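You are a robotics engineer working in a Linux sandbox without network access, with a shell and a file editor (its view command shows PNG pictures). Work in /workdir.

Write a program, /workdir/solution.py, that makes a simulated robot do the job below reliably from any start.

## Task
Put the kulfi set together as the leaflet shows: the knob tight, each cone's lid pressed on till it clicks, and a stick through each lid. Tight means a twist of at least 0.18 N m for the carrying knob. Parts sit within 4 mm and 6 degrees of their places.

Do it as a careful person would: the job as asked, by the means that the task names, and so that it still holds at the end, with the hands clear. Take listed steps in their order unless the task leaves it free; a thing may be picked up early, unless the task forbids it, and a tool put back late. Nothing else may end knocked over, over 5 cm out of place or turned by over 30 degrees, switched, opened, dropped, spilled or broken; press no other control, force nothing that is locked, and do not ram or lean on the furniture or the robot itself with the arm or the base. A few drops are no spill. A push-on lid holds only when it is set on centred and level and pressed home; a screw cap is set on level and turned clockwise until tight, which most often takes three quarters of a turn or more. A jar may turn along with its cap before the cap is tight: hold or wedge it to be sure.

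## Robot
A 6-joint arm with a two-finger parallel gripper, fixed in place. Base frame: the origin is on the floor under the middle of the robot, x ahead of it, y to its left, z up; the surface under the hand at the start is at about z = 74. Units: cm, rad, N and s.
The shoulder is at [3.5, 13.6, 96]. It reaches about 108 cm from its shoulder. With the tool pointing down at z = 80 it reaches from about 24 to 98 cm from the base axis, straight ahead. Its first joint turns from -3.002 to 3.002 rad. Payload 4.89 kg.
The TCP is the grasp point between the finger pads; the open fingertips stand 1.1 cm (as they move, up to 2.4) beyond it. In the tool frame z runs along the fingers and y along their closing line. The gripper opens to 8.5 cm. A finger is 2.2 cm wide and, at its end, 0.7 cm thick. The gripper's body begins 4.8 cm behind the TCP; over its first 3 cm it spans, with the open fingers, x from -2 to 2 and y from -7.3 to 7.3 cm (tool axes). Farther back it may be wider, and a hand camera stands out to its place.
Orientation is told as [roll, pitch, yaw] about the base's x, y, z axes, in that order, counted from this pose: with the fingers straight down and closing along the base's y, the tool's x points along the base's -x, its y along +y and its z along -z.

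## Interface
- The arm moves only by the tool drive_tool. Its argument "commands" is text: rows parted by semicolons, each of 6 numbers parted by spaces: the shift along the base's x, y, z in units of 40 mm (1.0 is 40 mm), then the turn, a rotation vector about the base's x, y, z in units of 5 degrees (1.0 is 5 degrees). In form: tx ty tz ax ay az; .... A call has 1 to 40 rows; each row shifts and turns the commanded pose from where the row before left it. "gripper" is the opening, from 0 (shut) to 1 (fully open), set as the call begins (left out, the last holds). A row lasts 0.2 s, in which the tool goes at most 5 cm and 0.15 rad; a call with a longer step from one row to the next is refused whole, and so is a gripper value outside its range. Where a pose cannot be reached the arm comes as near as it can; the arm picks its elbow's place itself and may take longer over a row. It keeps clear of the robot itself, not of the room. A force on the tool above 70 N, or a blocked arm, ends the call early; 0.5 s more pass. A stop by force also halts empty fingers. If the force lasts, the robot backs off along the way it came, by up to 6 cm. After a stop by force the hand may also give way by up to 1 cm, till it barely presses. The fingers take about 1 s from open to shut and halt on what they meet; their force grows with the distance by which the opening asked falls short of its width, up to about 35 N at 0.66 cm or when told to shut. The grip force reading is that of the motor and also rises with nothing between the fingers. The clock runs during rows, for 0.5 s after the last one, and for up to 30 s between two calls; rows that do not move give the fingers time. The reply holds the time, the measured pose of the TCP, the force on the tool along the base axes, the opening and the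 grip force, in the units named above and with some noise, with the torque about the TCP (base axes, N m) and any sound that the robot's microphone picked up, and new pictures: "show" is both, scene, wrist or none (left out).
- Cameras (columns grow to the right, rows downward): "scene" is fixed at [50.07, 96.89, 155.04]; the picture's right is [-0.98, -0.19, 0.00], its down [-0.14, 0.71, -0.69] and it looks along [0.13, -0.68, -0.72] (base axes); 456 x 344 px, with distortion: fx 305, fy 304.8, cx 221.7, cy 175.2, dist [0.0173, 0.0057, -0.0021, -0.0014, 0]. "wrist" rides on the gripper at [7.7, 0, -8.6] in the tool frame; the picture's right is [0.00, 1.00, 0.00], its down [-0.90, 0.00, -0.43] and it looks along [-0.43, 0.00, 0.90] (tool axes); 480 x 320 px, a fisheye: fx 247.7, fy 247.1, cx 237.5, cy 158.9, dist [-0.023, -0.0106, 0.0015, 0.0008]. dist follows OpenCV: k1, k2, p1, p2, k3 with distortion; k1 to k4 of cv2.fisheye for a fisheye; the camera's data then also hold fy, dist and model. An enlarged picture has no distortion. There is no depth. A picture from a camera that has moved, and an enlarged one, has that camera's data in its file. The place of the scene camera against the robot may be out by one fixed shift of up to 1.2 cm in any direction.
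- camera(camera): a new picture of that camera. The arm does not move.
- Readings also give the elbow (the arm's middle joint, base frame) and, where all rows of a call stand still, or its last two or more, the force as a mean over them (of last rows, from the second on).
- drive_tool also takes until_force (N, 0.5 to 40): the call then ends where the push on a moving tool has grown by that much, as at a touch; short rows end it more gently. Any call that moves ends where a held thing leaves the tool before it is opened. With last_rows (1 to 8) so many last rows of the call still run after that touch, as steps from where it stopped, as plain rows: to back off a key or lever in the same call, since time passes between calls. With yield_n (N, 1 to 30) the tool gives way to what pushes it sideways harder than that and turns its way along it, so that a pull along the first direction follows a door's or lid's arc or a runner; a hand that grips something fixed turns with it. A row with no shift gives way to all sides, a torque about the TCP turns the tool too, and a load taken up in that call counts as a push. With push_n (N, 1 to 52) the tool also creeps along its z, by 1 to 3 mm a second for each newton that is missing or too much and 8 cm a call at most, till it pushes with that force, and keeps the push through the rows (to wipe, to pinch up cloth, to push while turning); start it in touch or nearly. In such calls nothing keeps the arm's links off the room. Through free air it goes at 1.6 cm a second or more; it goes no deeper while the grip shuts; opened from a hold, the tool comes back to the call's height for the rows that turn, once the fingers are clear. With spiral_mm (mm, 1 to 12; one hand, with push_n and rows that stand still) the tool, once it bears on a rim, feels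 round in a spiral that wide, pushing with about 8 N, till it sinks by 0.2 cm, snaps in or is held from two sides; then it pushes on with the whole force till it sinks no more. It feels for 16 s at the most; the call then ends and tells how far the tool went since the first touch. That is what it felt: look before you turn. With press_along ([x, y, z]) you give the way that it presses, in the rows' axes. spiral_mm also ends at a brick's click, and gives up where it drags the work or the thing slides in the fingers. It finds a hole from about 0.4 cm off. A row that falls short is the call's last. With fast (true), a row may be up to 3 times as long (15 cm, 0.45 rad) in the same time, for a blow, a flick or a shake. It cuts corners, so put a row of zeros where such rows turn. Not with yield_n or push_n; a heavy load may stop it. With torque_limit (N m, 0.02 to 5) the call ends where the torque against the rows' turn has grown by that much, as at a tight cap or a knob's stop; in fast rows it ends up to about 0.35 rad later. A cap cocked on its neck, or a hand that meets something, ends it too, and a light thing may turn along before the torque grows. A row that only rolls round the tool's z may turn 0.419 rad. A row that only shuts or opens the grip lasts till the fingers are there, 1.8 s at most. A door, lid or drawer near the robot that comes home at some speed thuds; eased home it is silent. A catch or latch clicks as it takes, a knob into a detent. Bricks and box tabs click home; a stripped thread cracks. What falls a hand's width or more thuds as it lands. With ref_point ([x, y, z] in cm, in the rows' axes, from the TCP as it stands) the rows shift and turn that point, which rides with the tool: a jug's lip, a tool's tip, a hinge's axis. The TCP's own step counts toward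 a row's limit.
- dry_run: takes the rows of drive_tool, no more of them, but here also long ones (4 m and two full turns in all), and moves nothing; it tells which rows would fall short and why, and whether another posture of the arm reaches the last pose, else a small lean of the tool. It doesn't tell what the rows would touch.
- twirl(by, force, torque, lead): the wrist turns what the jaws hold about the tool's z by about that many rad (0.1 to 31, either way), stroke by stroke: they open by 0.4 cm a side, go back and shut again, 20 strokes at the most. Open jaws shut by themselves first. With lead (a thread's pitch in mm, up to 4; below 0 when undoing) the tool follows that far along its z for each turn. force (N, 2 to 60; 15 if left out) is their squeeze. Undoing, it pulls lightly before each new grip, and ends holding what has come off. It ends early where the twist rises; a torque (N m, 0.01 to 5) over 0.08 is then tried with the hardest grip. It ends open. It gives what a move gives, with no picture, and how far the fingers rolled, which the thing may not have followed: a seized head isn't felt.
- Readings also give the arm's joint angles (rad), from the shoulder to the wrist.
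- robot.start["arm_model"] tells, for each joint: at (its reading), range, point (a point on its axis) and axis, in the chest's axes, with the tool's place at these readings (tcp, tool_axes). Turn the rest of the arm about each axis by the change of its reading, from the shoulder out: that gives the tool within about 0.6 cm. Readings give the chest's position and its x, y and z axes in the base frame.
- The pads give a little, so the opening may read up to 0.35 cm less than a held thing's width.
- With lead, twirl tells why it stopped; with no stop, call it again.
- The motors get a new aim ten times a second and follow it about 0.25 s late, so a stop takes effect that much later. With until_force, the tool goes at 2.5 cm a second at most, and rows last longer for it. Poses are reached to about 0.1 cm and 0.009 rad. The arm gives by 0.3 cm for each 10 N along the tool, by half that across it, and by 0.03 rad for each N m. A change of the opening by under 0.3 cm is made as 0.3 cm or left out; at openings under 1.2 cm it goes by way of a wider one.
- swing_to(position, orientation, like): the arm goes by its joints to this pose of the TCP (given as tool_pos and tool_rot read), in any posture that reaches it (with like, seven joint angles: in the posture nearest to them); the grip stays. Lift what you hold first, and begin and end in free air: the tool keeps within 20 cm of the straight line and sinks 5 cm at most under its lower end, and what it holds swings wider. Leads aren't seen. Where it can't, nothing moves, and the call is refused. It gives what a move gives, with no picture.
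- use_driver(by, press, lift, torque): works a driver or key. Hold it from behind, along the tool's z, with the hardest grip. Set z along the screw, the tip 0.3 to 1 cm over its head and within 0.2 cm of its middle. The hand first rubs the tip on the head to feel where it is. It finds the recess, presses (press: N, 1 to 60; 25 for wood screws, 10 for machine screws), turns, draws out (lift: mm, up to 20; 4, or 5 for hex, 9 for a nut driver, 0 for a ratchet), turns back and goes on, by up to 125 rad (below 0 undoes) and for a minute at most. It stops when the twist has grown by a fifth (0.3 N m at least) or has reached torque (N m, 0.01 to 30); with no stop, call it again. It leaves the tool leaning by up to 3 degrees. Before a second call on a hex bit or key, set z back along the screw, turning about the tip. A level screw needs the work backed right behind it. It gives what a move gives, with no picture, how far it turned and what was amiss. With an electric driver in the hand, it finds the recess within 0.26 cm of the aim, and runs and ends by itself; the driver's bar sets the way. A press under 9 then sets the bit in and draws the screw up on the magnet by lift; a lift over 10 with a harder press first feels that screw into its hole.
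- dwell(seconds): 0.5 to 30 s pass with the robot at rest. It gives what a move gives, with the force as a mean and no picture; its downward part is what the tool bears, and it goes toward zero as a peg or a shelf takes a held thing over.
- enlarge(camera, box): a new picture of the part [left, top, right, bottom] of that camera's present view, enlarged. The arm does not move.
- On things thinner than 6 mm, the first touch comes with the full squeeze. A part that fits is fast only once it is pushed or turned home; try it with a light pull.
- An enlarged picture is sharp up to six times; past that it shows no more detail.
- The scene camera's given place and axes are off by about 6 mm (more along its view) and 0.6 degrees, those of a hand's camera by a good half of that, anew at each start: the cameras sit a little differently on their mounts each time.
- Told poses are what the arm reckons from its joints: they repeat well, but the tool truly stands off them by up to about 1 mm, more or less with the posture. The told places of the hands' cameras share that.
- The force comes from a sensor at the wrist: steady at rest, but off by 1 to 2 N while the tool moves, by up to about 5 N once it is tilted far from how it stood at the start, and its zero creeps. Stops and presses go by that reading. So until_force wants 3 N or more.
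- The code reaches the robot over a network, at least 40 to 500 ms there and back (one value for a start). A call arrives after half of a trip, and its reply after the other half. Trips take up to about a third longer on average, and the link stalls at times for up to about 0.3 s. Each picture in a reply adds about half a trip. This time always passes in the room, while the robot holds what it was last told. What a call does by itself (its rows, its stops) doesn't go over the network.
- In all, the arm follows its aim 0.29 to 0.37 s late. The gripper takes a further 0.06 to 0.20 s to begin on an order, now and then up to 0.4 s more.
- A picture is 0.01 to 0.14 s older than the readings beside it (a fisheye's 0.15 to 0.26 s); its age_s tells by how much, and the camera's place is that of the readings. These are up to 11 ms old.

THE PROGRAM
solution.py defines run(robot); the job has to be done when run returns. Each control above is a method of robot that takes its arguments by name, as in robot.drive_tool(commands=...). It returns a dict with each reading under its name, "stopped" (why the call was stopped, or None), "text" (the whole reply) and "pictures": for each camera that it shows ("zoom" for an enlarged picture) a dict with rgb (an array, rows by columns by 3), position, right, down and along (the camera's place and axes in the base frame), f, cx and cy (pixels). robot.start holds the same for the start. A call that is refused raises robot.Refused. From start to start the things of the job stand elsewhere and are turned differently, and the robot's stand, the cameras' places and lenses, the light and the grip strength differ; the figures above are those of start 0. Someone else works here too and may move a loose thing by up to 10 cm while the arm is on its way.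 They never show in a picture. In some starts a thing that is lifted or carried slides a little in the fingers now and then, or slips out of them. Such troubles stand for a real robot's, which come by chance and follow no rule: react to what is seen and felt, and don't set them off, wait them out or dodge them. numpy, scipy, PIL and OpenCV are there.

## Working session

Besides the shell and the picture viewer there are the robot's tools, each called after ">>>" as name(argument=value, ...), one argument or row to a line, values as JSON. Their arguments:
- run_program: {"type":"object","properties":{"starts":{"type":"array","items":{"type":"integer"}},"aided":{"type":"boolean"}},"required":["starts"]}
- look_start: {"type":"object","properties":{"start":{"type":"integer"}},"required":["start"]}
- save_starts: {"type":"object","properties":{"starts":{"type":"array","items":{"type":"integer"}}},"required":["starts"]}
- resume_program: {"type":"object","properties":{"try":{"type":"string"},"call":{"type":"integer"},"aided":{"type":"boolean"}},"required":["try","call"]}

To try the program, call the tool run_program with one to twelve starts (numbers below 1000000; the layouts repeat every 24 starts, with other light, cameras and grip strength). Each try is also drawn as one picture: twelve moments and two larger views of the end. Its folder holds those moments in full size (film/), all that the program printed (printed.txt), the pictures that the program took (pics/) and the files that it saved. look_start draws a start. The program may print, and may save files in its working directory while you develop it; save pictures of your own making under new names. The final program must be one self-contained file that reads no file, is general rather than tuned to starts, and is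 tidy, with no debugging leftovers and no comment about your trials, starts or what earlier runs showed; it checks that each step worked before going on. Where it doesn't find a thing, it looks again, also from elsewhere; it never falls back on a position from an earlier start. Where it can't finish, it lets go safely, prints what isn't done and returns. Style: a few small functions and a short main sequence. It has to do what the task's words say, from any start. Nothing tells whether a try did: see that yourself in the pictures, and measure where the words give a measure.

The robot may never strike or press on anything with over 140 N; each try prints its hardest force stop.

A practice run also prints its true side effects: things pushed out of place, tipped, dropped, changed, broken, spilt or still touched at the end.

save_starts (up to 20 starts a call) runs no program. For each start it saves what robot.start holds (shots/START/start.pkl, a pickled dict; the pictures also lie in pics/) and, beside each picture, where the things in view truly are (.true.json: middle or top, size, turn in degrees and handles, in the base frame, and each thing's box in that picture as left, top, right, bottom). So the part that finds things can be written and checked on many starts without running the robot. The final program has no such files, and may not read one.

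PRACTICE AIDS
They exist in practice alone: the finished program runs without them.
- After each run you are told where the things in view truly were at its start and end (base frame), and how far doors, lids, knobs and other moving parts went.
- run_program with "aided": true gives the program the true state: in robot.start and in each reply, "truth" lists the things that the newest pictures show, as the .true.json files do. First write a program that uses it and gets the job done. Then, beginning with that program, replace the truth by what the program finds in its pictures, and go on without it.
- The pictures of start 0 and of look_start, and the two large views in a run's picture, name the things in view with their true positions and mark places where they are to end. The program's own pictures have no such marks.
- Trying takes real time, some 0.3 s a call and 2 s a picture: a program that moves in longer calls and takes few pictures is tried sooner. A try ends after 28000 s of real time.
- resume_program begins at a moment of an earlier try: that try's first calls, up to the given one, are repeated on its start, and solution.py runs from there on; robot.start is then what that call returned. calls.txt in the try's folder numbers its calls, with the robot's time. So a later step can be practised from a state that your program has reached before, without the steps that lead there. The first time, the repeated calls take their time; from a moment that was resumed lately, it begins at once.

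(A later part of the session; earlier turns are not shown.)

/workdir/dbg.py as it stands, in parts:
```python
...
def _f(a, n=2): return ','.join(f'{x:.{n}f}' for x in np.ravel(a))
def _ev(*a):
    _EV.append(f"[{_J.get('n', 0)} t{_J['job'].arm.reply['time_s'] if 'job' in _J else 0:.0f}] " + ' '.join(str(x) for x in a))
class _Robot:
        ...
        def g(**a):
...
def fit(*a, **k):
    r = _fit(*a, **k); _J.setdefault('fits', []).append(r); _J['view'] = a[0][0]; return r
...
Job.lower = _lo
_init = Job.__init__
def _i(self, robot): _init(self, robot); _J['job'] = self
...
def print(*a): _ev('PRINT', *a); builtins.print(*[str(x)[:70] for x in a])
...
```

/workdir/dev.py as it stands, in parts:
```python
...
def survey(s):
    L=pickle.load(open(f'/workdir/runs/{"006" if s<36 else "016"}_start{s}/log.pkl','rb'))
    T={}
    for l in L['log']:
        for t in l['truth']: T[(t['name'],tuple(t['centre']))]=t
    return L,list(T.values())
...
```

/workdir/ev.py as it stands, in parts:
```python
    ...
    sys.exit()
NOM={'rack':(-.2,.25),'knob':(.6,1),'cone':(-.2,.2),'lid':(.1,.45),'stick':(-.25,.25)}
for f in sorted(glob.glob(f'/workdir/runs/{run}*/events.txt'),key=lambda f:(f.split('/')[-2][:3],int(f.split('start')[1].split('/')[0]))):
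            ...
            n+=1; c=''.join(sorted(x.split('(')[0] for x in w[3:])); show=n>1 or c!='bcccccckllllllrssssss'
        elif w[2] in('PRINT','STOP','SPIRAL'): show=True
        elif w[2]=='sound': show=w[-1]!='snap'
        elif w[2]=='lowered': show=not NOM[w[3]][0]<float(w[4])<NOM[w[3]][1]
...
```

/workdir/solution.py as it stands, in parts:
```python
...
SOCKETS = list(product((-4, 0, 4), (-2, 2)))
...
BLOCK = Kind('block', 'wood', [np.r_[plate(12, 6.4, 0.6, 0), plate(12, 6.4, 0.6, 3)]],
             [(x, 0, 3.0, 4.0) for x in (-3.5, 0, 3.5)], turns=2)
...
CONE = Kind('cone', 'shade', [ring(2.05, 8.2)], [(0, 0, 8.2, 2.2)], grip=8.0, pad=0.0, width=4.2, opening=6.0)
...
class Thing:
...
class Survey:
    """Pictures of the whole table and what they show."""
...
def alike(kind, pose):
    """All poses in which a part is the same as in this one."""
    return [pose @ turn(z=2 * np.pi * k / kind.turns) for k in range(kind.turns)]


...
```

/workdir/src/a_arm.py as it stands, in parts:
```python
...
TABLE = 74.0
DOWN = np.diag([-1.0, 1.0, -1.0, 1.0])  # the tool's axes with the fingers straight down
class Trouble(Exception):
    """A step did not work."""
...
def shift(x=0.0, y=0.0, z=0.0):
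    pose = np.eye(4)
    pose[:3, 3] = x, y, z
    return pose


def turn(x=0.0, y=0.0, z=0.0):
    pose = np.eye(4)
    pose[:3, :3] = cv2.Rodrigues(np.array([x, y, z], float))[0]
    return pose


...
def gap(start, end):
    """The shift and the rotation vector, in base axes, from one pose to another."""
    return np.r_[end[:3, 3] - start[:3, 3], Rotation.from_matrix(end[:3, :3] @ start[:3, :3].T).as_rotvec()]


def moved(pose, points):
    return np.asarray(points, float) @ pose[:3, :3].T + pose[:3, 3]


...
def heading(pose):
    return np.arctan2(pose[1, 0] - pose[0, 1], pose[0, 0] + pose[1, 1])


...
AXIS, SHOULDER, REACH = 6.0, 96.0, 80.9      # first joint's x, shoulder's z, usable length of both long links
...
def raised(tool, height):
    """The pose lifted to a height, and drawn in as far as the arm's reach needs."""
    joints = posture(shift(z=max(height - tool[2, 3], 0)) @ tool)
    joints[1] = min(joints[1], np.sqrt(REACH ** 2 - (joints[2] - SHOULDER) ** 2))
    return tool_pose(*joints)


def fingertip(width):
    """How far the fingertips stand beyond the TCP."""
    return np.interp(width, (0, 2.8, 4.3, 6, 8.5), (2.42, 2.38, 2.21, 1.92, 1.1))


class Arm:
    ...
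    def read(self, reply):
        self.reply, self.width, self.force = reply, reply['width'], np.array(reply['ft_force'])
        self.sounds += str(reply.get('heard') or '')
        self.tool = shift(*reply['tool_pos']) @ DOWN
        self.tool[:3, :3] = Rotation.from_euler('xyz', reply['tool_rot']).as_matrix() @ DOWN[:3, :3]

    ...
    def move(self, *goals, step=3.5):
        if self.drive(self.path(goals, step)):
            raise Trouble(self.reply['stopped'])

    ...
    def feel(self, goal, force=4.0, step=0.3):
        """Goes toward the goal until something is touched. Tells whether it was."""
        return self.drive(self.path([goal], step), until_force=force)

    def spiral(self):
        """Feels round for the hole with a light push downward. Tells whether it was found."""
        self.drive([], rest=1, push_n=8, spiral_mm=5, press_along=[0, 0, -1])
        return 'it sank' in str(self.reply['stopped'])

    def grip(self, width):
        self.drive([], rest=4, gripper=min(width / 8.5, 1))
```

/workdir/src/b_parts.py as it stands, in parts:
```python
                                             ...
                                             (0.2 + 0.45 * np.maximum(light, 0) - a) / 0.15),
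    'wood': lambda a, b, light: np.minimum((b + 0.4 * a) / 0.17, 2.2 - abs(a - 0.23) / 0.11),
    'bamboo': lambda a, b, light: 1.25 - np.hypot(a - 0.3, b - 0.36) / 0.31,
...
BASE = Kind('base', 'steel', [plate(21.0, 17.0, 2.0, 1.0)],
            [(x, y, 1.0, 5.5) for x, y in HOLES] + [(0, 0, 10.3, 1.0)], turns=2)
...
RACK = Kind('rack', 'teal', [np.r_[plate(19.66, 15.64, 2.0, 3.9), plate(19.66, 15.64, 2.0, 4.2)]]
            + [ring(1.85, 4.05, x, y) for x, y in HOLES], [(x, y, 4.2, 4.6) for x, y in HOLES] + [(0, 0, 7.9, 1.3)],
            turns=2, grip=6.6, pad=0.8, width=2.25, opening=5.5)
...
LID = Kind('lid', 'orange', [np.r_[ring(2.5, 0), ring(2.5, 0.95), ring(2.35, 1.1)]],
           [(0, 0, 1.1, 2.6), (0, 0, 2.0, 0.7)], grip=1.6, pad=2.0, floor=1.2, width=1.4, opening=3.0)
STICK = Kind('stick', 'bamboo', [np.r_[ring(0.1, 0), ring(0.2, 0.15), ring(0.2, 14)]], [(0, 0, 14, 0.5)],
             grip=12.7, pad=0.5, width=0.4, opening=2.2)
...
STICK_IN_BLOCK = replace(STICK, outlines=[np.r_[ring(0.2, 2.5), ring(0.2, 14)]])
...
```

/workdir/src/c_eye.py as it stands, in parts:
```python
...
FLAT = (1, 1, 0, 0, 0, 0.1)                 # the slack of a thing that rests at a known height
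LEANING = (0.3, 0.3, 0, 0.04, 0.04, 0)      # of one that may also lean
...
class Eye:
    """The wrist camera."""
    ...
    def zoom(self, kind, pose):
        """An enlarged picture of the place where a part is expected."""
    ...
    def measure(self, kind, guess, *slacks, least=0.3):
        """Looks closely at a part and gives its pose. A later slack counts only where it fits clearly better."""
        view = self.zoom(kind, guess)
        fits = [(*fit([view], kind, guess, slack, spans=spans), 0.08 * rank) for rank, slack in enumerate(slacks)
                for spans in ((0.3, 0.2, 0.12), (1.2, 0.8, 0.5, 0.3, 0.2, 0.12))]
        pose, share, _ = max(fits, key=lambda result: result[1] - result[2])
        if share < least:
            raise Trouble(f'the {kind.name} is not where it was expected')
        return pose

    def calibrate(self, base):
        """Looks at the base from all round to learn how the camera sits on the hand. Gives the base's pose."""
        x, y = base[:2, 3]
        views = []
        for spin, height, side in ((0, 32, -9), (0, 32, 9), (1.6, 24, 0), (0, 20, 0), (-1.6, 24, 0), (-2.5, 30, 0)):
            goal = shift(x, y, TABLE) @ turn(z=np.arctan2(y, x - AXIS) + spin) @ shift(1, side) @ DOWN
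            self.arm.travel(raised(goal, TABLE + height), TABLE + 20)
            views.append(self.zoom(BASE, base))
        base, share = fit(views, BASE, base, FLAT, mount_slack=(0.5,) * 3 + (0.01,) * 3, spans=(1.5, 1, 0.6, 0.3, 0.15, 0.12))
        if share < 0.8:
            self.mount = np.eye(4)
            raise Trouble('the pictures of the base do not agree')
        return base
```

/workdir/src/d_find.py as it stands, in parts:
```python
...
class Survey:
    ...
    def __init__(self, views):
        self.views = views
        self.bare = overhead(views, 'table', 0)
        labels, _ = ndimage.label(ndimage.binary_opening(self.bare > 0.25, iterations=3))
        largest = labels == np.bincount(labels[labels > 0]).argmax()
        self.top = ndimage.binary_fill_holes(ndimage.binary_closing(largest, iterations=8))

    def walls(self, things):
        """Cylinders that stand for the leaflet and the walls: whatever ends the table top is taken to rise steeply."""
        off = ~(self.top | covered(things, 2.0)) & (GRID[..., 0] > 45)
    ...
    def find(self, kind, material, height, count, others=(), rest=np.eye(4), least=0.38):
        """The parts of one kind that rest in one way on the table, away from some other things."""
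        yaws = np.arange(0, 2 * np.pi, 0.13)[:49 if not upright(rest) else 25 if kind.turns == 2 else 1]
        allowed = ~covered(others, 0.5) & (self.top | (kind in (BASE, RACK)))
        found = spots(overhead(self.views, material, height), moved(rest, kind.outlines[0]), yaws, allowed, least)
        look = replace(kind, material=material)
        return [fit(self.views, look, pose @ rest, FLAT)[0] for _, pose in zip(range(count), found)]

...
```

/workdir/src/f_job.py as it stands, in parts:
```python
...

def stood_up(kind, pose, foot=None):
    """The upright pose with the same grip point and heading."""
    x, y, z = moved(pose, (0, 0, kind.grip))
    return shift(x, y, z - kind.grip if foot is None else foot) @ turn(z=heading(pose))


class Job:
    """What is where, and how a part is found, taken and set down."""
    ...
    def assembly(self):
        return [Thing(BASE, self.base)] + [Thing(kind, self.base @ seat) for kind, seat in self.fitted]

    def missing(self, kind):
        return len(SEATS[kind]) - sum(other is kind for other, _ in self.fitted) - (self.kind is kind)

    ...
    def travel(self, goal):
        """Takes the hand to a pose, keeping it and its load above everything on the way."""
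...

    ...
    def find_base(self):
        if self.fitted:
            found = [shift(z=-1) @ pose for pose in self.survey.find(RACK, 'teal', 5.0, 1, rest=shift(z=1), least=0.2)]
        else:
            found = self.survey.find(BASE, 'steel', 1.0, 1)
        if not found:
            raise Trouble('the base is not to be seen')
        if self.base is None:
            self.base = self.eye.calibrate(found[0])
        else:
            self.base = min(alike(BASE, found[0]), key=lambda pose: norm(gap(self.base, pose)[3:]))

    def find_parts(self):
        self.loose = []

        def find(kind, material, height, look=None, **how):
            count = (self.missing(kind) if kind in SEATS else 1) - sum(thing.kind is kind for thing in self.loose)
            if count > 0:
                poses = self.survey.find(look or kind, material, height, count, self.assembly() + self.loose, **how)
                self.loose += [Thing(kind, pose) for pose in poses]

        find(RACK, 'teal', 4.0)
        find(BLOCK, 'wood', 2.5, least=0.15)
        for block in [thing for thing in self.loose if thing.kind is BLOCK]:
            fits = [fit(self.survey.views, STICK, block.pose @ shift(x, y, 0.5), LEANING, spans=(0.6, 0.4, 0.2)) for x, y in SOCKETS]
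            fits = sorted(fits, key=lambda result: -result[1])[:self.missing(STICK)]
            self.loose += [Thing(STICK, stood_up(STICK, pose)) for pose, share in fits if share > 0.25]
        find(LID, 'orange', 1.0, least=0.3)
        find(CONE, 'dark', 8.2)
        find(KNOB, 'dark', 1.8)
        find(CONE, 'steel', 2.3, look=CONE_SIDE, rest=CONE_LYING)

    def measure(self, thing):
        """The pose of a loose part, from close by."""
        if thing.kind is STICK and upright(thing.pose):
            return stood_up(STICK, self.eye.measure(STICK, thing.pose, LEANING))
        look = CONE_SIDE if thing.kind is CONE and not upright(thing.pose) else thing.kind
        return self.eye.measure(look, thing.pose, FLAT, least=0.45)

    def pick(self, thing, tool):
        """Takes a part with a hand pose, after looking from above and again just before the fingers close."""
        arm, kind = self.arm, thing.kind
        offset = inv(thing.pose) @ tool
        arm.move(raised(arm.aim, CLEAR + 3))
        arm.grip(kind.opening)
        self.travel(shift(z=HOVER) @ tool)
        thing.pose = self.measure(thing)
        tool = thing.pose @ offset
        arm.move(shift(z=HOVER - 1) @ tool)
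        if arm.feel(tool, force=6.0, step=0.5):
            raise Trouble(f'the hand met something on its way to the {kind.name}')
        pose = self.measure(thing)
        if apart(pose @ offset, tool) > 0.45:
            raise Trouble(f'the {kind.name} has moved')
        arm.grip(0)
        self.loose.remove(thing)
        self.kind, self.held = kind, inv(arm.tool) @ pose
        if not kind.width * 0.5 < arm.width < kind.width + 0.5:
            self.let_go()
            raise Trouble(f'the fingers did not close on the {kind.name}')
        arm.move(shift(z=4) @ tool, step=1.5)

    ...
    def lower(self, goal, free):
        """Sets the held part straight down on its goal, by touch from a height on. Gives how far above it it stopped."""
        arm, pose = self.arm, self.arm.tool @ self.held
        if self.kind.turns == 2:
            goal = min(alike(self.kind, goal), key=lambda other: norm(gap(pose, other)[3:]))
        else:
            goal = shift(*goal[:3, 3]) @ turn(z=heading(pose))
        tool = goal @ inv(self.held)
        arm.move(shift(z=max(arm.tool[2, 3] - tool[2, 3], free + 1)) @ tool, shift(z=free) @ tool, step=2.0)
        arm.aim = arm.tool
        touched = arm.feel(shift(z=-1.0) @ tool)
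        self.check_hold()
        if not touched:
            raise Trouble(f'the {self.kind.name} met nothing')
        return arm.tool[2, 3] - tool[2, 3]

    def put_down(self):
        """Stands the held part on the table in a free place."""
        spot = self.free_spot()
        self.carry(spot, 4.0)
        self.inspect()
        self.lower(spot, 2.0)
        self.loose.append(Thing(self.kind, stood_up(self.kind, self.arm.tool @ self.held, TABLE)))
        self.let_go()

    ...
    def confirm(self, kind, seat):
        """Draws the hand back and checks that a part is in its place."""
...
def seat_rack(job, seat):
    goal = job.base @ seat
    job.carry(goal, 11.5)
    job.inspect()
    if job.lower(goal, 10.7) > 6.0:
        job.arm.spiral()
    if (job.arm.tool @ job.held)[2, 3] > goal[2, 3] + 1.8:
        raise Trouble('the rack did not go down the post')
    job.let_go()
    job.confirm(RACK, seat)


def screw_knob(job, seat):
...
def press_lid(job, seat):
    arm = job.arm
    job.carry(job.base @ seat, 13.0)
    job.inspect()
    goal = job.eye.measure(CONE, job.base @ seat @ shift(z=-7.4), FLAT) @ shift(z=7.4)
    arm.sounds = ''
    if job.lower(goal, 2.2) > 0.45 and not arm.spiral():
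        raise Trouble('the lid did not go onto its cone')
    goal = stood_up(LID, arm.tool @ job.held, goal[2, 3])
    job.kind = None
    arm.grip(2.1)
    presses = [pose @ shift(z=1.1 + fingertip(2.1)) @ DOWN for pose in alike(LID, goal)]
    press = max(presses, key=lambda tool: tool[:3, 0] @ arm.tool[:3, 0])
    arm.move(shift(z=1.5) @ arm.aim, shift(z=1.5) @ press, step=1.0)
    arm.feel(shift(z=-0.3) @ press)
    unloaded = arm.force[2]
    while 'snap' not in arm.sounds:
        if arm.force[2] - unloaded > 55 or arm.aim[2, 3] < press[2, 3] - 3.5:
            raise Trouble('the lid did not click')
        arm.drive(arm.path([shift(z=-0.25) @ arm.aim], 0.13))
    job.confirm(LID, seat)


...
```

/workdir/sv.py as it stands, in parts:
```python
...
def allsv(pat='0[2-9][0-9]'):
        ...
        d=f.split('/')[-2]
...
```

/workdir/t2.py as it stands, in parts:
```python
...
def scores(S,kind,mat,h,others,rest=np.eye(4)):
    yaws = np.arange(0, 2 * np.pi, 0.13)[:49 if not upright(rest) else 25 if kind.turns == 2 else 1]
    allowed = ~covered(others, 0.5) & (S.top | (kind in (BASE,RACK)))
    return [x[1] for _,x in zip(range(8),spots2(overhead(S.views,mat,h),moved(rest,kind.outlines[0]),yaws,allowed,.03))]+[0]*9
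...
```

View /workdir/v/a.png

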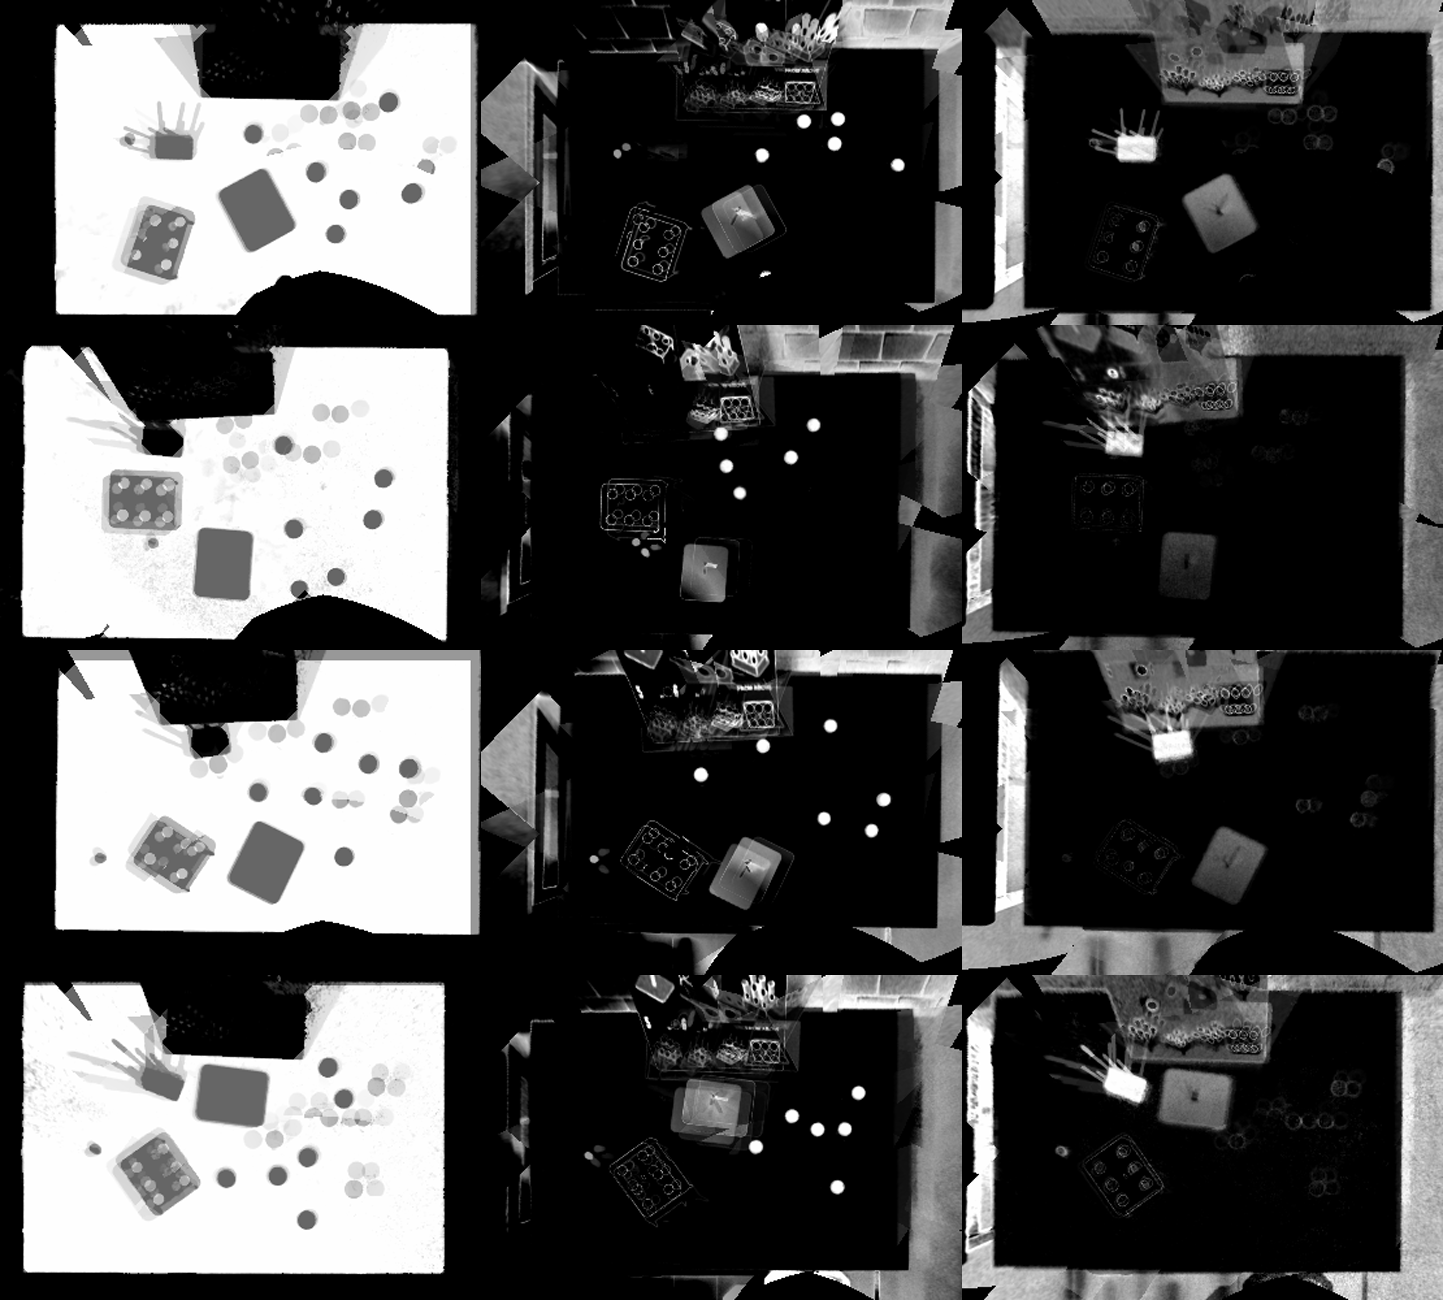

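```bash
cd /workdir && python3 - <<'E'
def sub(f,a,b):
    s=open(f).read(); assert a in s,(f,a); open(f,'w').write(s.replace(a,b))
sub('src/b_parts.py',"np.minimum((b + 0.4 * a) / 0.17, 2.2 - abs(a - 0.23) / 0.11)","np.minimum(2 - abs(b + 0.4 * a - 0.25) / 0.11, 2.2 - abs(a - 0.2) / 0.1)")
sub('src/d_find.py','''iterations=8))
''','''iterations=8))
        hull = cv2.convexHull(cv2.findNonZero(np.uint8(largest)))
        self.extent = cv2.fillConvexPoly(np.zeros(largest.shape, np.uint8), hull, 1) > 0
''')
sub('src/d_find.py',"(self.top | (kind in (BASE, RACK)))","(self.extent if kind.turns == 2 else self.top)")
sub('t2.py',"(S.top | (kind in (BASE,RACK)))","(S.extent if kind.turns==2 else S.top)")
sub('src/c_eye.py','''    def calibrate(self, base):
        """Looks at the base from all round to learn how the camera sits on the hand. Gives the base's pose."""
        x, y = base[:2, 3]
        views = []
        for spin, height, side in ((0, 32, -9), (0, 32, 9), (1.6, 24, 0), (0, 20, 0), (-1.6, 24, 0), (-2.5, 30, 0)):
            goal = shift(x, y, TABLE) @ turn(z=np.arctan2(y, x - AXIS) + spin) @ shift(1, side) @ DOWN
            self.arm.travel(raised(goal, TABLE + height), TABLE + 20)
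            views.append(self.zoom(BASE, base))
        base, share = fit(views, BASE, base, FLAT, mount_slack=(0.5,) * 3 + (0.01,) * 3, spans=(1.5, 1, 0.6, 0.3, 0.15, 0.12))
        if share < 0.8:
            self.mount = np.eye(4)
            raise Trouble('the pictures of the base do not agree')
        return base
''','''    def calibrate(self, kind, pose):
        """Looks at a large part from all round to learn how the camera sits on the hand. Gives the part's pose."""
        x, y = pose[:2, 3]
        views, mount = [], self.mount
        for spin, height, side in ((0, 30, -9), (0, 30, 9), (1.6, 22, 0), (0, 18, 0), (-1.6, 22, 0), (-2.5, 28, 0)):
            goal = shift(x, y, TABLE) @ turn(z=np.arctan2(y, x - AXIS) + spin) @ shift(1, side) @ DOWN
            self.arm.travel(raised(goal, TABLE + height), TABLE + 18)
            views.append(self.zoom(kind, pose))
        pose, share = fit(views, kind, pose, FLAT, mount_slack=(0.5,) * 3 + (0.01,) * 3, spans=(1.5, 1, 0.6, 0.3, 0.15, 0.12))
        if share < 0.7:
            self.mount = mount
            raise Trouble(f'the pictures of the {kind.name} do not agree')
        return pose
''')
sub('src/c_eye.py',"for spans in ((0.3, 0.2, 0.12), (1.2, 0.8, 0.5, 0.3, 0.2, 0.12))]","for spans in ((0.6, 0.3, 0.2, 0.12), (2.0, 1.3, 0.8, 0.5, 0.3, 0.2, 0.12))]")
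sub('src/f_job.py',"self.eye.calibrate(found[0])","self.eye.calibrate(BASE, found[0])")
sub('src/f_job.py','''    job.confirm(RACK, seat)
''','''    job.confirm(RACK, seat)
    job.base = inv(seat) @ job.eye.calibrate(RACK, goal)  # its matt edges show the camera's place more exactly
''')
sub('src/f_job.py',"if job.lower(goal, 10.7) > 6.0:","if job.lower(goal, 7.0) > 1.8:")
sub('src/f_job.py','''def stood_up(kind, pose, foot=None):
    """The upright pose with the same grip point and heading."""
    x, y, z = moved(pose, (0, 0, kind.grip))
    return shift(x, y, z - kind.grip if foot is None else foot) @ turn(z=heading(pose))
''','''def stood_up(pose, foot):
    """The upright pose with its foot at a height and the same place and heading."""
    return shift(*moved(pose, (0, 0, 1.5))[:2], foot) @ turn(z=heading(pose))
''')
sub('src/f_job.py',"fit(self.survey.views, STICK, block","fit(self.survey.views, STICK_IN_BLOCK, block")
sub('src/f_job.py',"stood_up(STICK, pose))","stood_up(pose, TABLE + 0.5))")
sub('src/f_job.py',"return stood_up(STICK, self.eye.measure(STICK, thing.pose, LEANING))","return stood_up(self.eye.measure(STICK_IN_BLOCK, thing.pose, LEANING, least=0.6), thing.pose[2, 3])")
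sub('src/f_job.py',"stood_up(self.kind, self.arm.tool @ self.held, TABLE)","stood_up(self.arm.tool @ self.held, TABLE)")
sub('src/f_job.py',"tool) > 0.45:","tool) > 0.6:")
sub('src/f_job.py','''        arm.move(shift(z=max(arm.tool[2, 3] - tool[2, 3], free + 1)) @ tool, shift(z=free) @ tool, step=2.0)
        arm.aim = arm.tool
        touched''','''        arm.move(shift(z=max(arm.tool[2, 3] - tool[2, 3], free + 1.5)) @ tool, shift(z=free + 0.5) @ tool, step=2.0)
        arm.aim = arm.tool  # so that the next move takes out what the arm fell short
        arm.move(shift(z=free) @ tool)
        touched''')
sub('src/a_arm.py','''press_along=[0, 0, -1])
''','''press_along=[0, 0, -1])
        self.aim = self.tool
''')
s=open('src/f_job.py').read(); i=s.index("    if job.lower(goal, 2.2) > 0.45"); j=s.index("    unloaded = arm.force[2]")
s=s[:i]+'''    if job.lower(goal, 2.0) > 0.62 and not arm.spiral():
        raise Trouble('the lid did not go onto its cone')
    job.kind = None
    arm.grip(2.3)
    presses = [pose @ shift(z=1.1 + fingertip(2.3)) @ DOWN for pose in alike(LID, goal)]
    press = max(presses, key=lambda tool: tool[:3, 0] @ arm.tool[:3, 0])
    arm.move(shift(z=1.2) @ arm.aim, shift(z=1.4) @ press, step=1.0)
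    arm.feel(shift(z=-0.3) @ press)
    if arm.tool[2, 3] > press[2, 3] + 0.55:
        arm.move(shift(z=0.2) @ arm.aim)
        arm.grip(0)
        job.kind = LID
        raise Trouble('the lid sits askew')
'''+s[j:]
open('src/f_job.py','w').write(s)
sub('ev.py',"'lid':(.1,.45)","'lid':(0,.35)")
sub('dbg.py',"_init = Job.__init__","""_cal = Eye.calibrate
def _c(self, kind, pose):
    _J['fits'] = []; m = self.mount
    try: return _cal(self, kind, pose)
    finally:
        if _J['fits']: g = gap(m, self.mount); _ev('CAL', kind.name, f"q={_J['fits'][-1][1]:.2f}", _f(_J['fits'][-1][0][:2, 3]), 'mount', _f(g[:3]), _f(np.degrees(g[3:])))
Eye.calibrate = _c
_init = Job.__init__""")
sub('ev.py',"in('PRINT','STOP','SPIRAL'): show=True","in('PRINT','STOP','SPIRAL'): show=True\n        elif w[2]=='CAL': show=w[3]=='rack'")
E
python3 t2.py | grep block; cat src/*.py dbg.py > solution.py; python3 -c "import solution"
```

```text
blockwood weakest true ['0.32/0.20@33', '0.33/0.31@24', '0.33/0.22@45'] best false ['0.33/0.31@24', '0.55/0.29@26', '0.45/0.28@47']
```

```bash
cd /workdir && python3 - <<'E'
def sub(f,a,b):
    s=open(f).read(); assert a in s,(f,a); open(f,'w').write(s.replace(a,b))
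s=open('src/f_job.py').read(); i=s.index("        find(BLOCK, 'wood'"); j=s.index("        find(CONE, 'dark'")
s=s[:i]+'''        find(LID, 'orange', 1.0, least=0.3)
        blocks = [(block, [fit(self.survey.views, STICK_IN_BLOCK, block @ shift(x, y, 0.5), LEANING) for x, y in SOCKETS])
                  for block in self.survey.find(BLOCK, 'wood', 2.5, 3, self.assembly() + self.loose, least=0.15)]
        if blocks:
            block, fits = max(blocks, key=lambda each: sum(share for _, share in each[1] if share > 0.3))
            fits = sorted(fits, key=lambda result: -result[1])[:self.missing(STICK)]
            self.loose += [Thing(BLOCK, block)] + [Thing(STICK, stood_up(pose, TABLE + 0.5)) for pose, share in fits if share > 0.3]
'''+s[j:]
open('src/f_job.py','w').write(s)
E
cat > t7.py <<'E'
from sv import *
for n,V in allsv():
    S=Survey(V); o=''
    for b in S.find(BLOCK,'wood',2.5,3,least=.15):
        q=sorted(fit(V,STICK_IN_BLOCK,b@shift(x,y,.5),LEANING)[1] for x,y in SOCKETS); o+=f' [{fit(V,BLOCK,b,FLAT)[1]:.2f} {q[0]:.2f}-{q[-1]:.2f}]'
    print(n[-2:],o,end=' ;')
E
python3 t7.py; cat src/*.py dbg.py > solution.py; python3 -c "import solution"
```

```text
24  [0.49 0.51-0.74] [0.07 0.00-0.00] [0.23 0.00-0.00] ;25  [0.53 0.61-0.82] [0.26 0.11-0.34] [0.32 0.04-0.17] ;26  [0.35 0.54-0.67] [0.26 0.14-0.25] [0.26 0.00-0.35] ;27  [0.53 0.68-0.83] [0.19 0.05-0.17] [0.22 0.00-0.27] ;28  [0.55 0.68-0.88] [0.19 0.08-0.24] ;29  [0.61 0.53-0.82] ;30  [0.60 0.62-0.83] ;31  [0.54 0.60-0.88] [0.10 0.00-0.00] ;32  [0.49 0.58-0.90] ;33  [0.57 0.63-0.77] [0.22 0.00-0.00] ;34  [0.51 0.68-0.78] [0.20 0.00-0.21] ;35  [0.57 0.71-0.84] [0.17 0.00-0.23] [0.21 0.00-0.32] ;36  [0.53 0.63-0.79] [0.02 0.00-0.00] [0.01 0.00-0.00] ;37  [0.57 0.63-0.86] [0.12 0.00-0.00] [0.40 0.00-0.00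] ;38  [0.48 0.63-0.76] [0.11 0.00-0.00] ;39  [0.60 0.71-0.81] [0.00 0.00-0.00] ;40  [0.52 0.58-0.84] [0.37 0.12-0.25] ;41  [0.56 0.47-0.68] [0.19 0.16-0.30] ;42  [0.63 0.55-0.81] [0.01 0.00-0.00] [0.07 0.00-0.00] ;43  [0.57 0.47-0.71] [0.17 0.00-0.00] ;44  [0.50 0.51-0.74] [0.17 0.00-0.33] [0.02 0.00-0.00] ;45  [0.21 0.00-0.17] [0.64 0.54-0.67] [0.24 0.00-0.15] ;46  [0.54 0.47-0.79] [0.24 0.00-0.25] ;47  [0.54 0.47-0.78] [0.16 0.00-0.30] [0.10 0.00-0.15] ;51  [0.48 0.63-0.79] [0.18 0.00-0.29] [0.21 0.00-0.00] ;52  [0.17 0.00-0.27] [0.66 0.52-0.69] [0.24 0.00-0.28] ;53  [0.39 0.50-0.82] ;54  [0.47 0.67-0.85] [0.06 0.00-0.12] [0.08 0.00-0.11] ;55  [0.49 0.76-0.85] ;56  [0.41 0.57-0.74] [0.09 0.05-0.10] [0.13 0.06-0.16] ;
```

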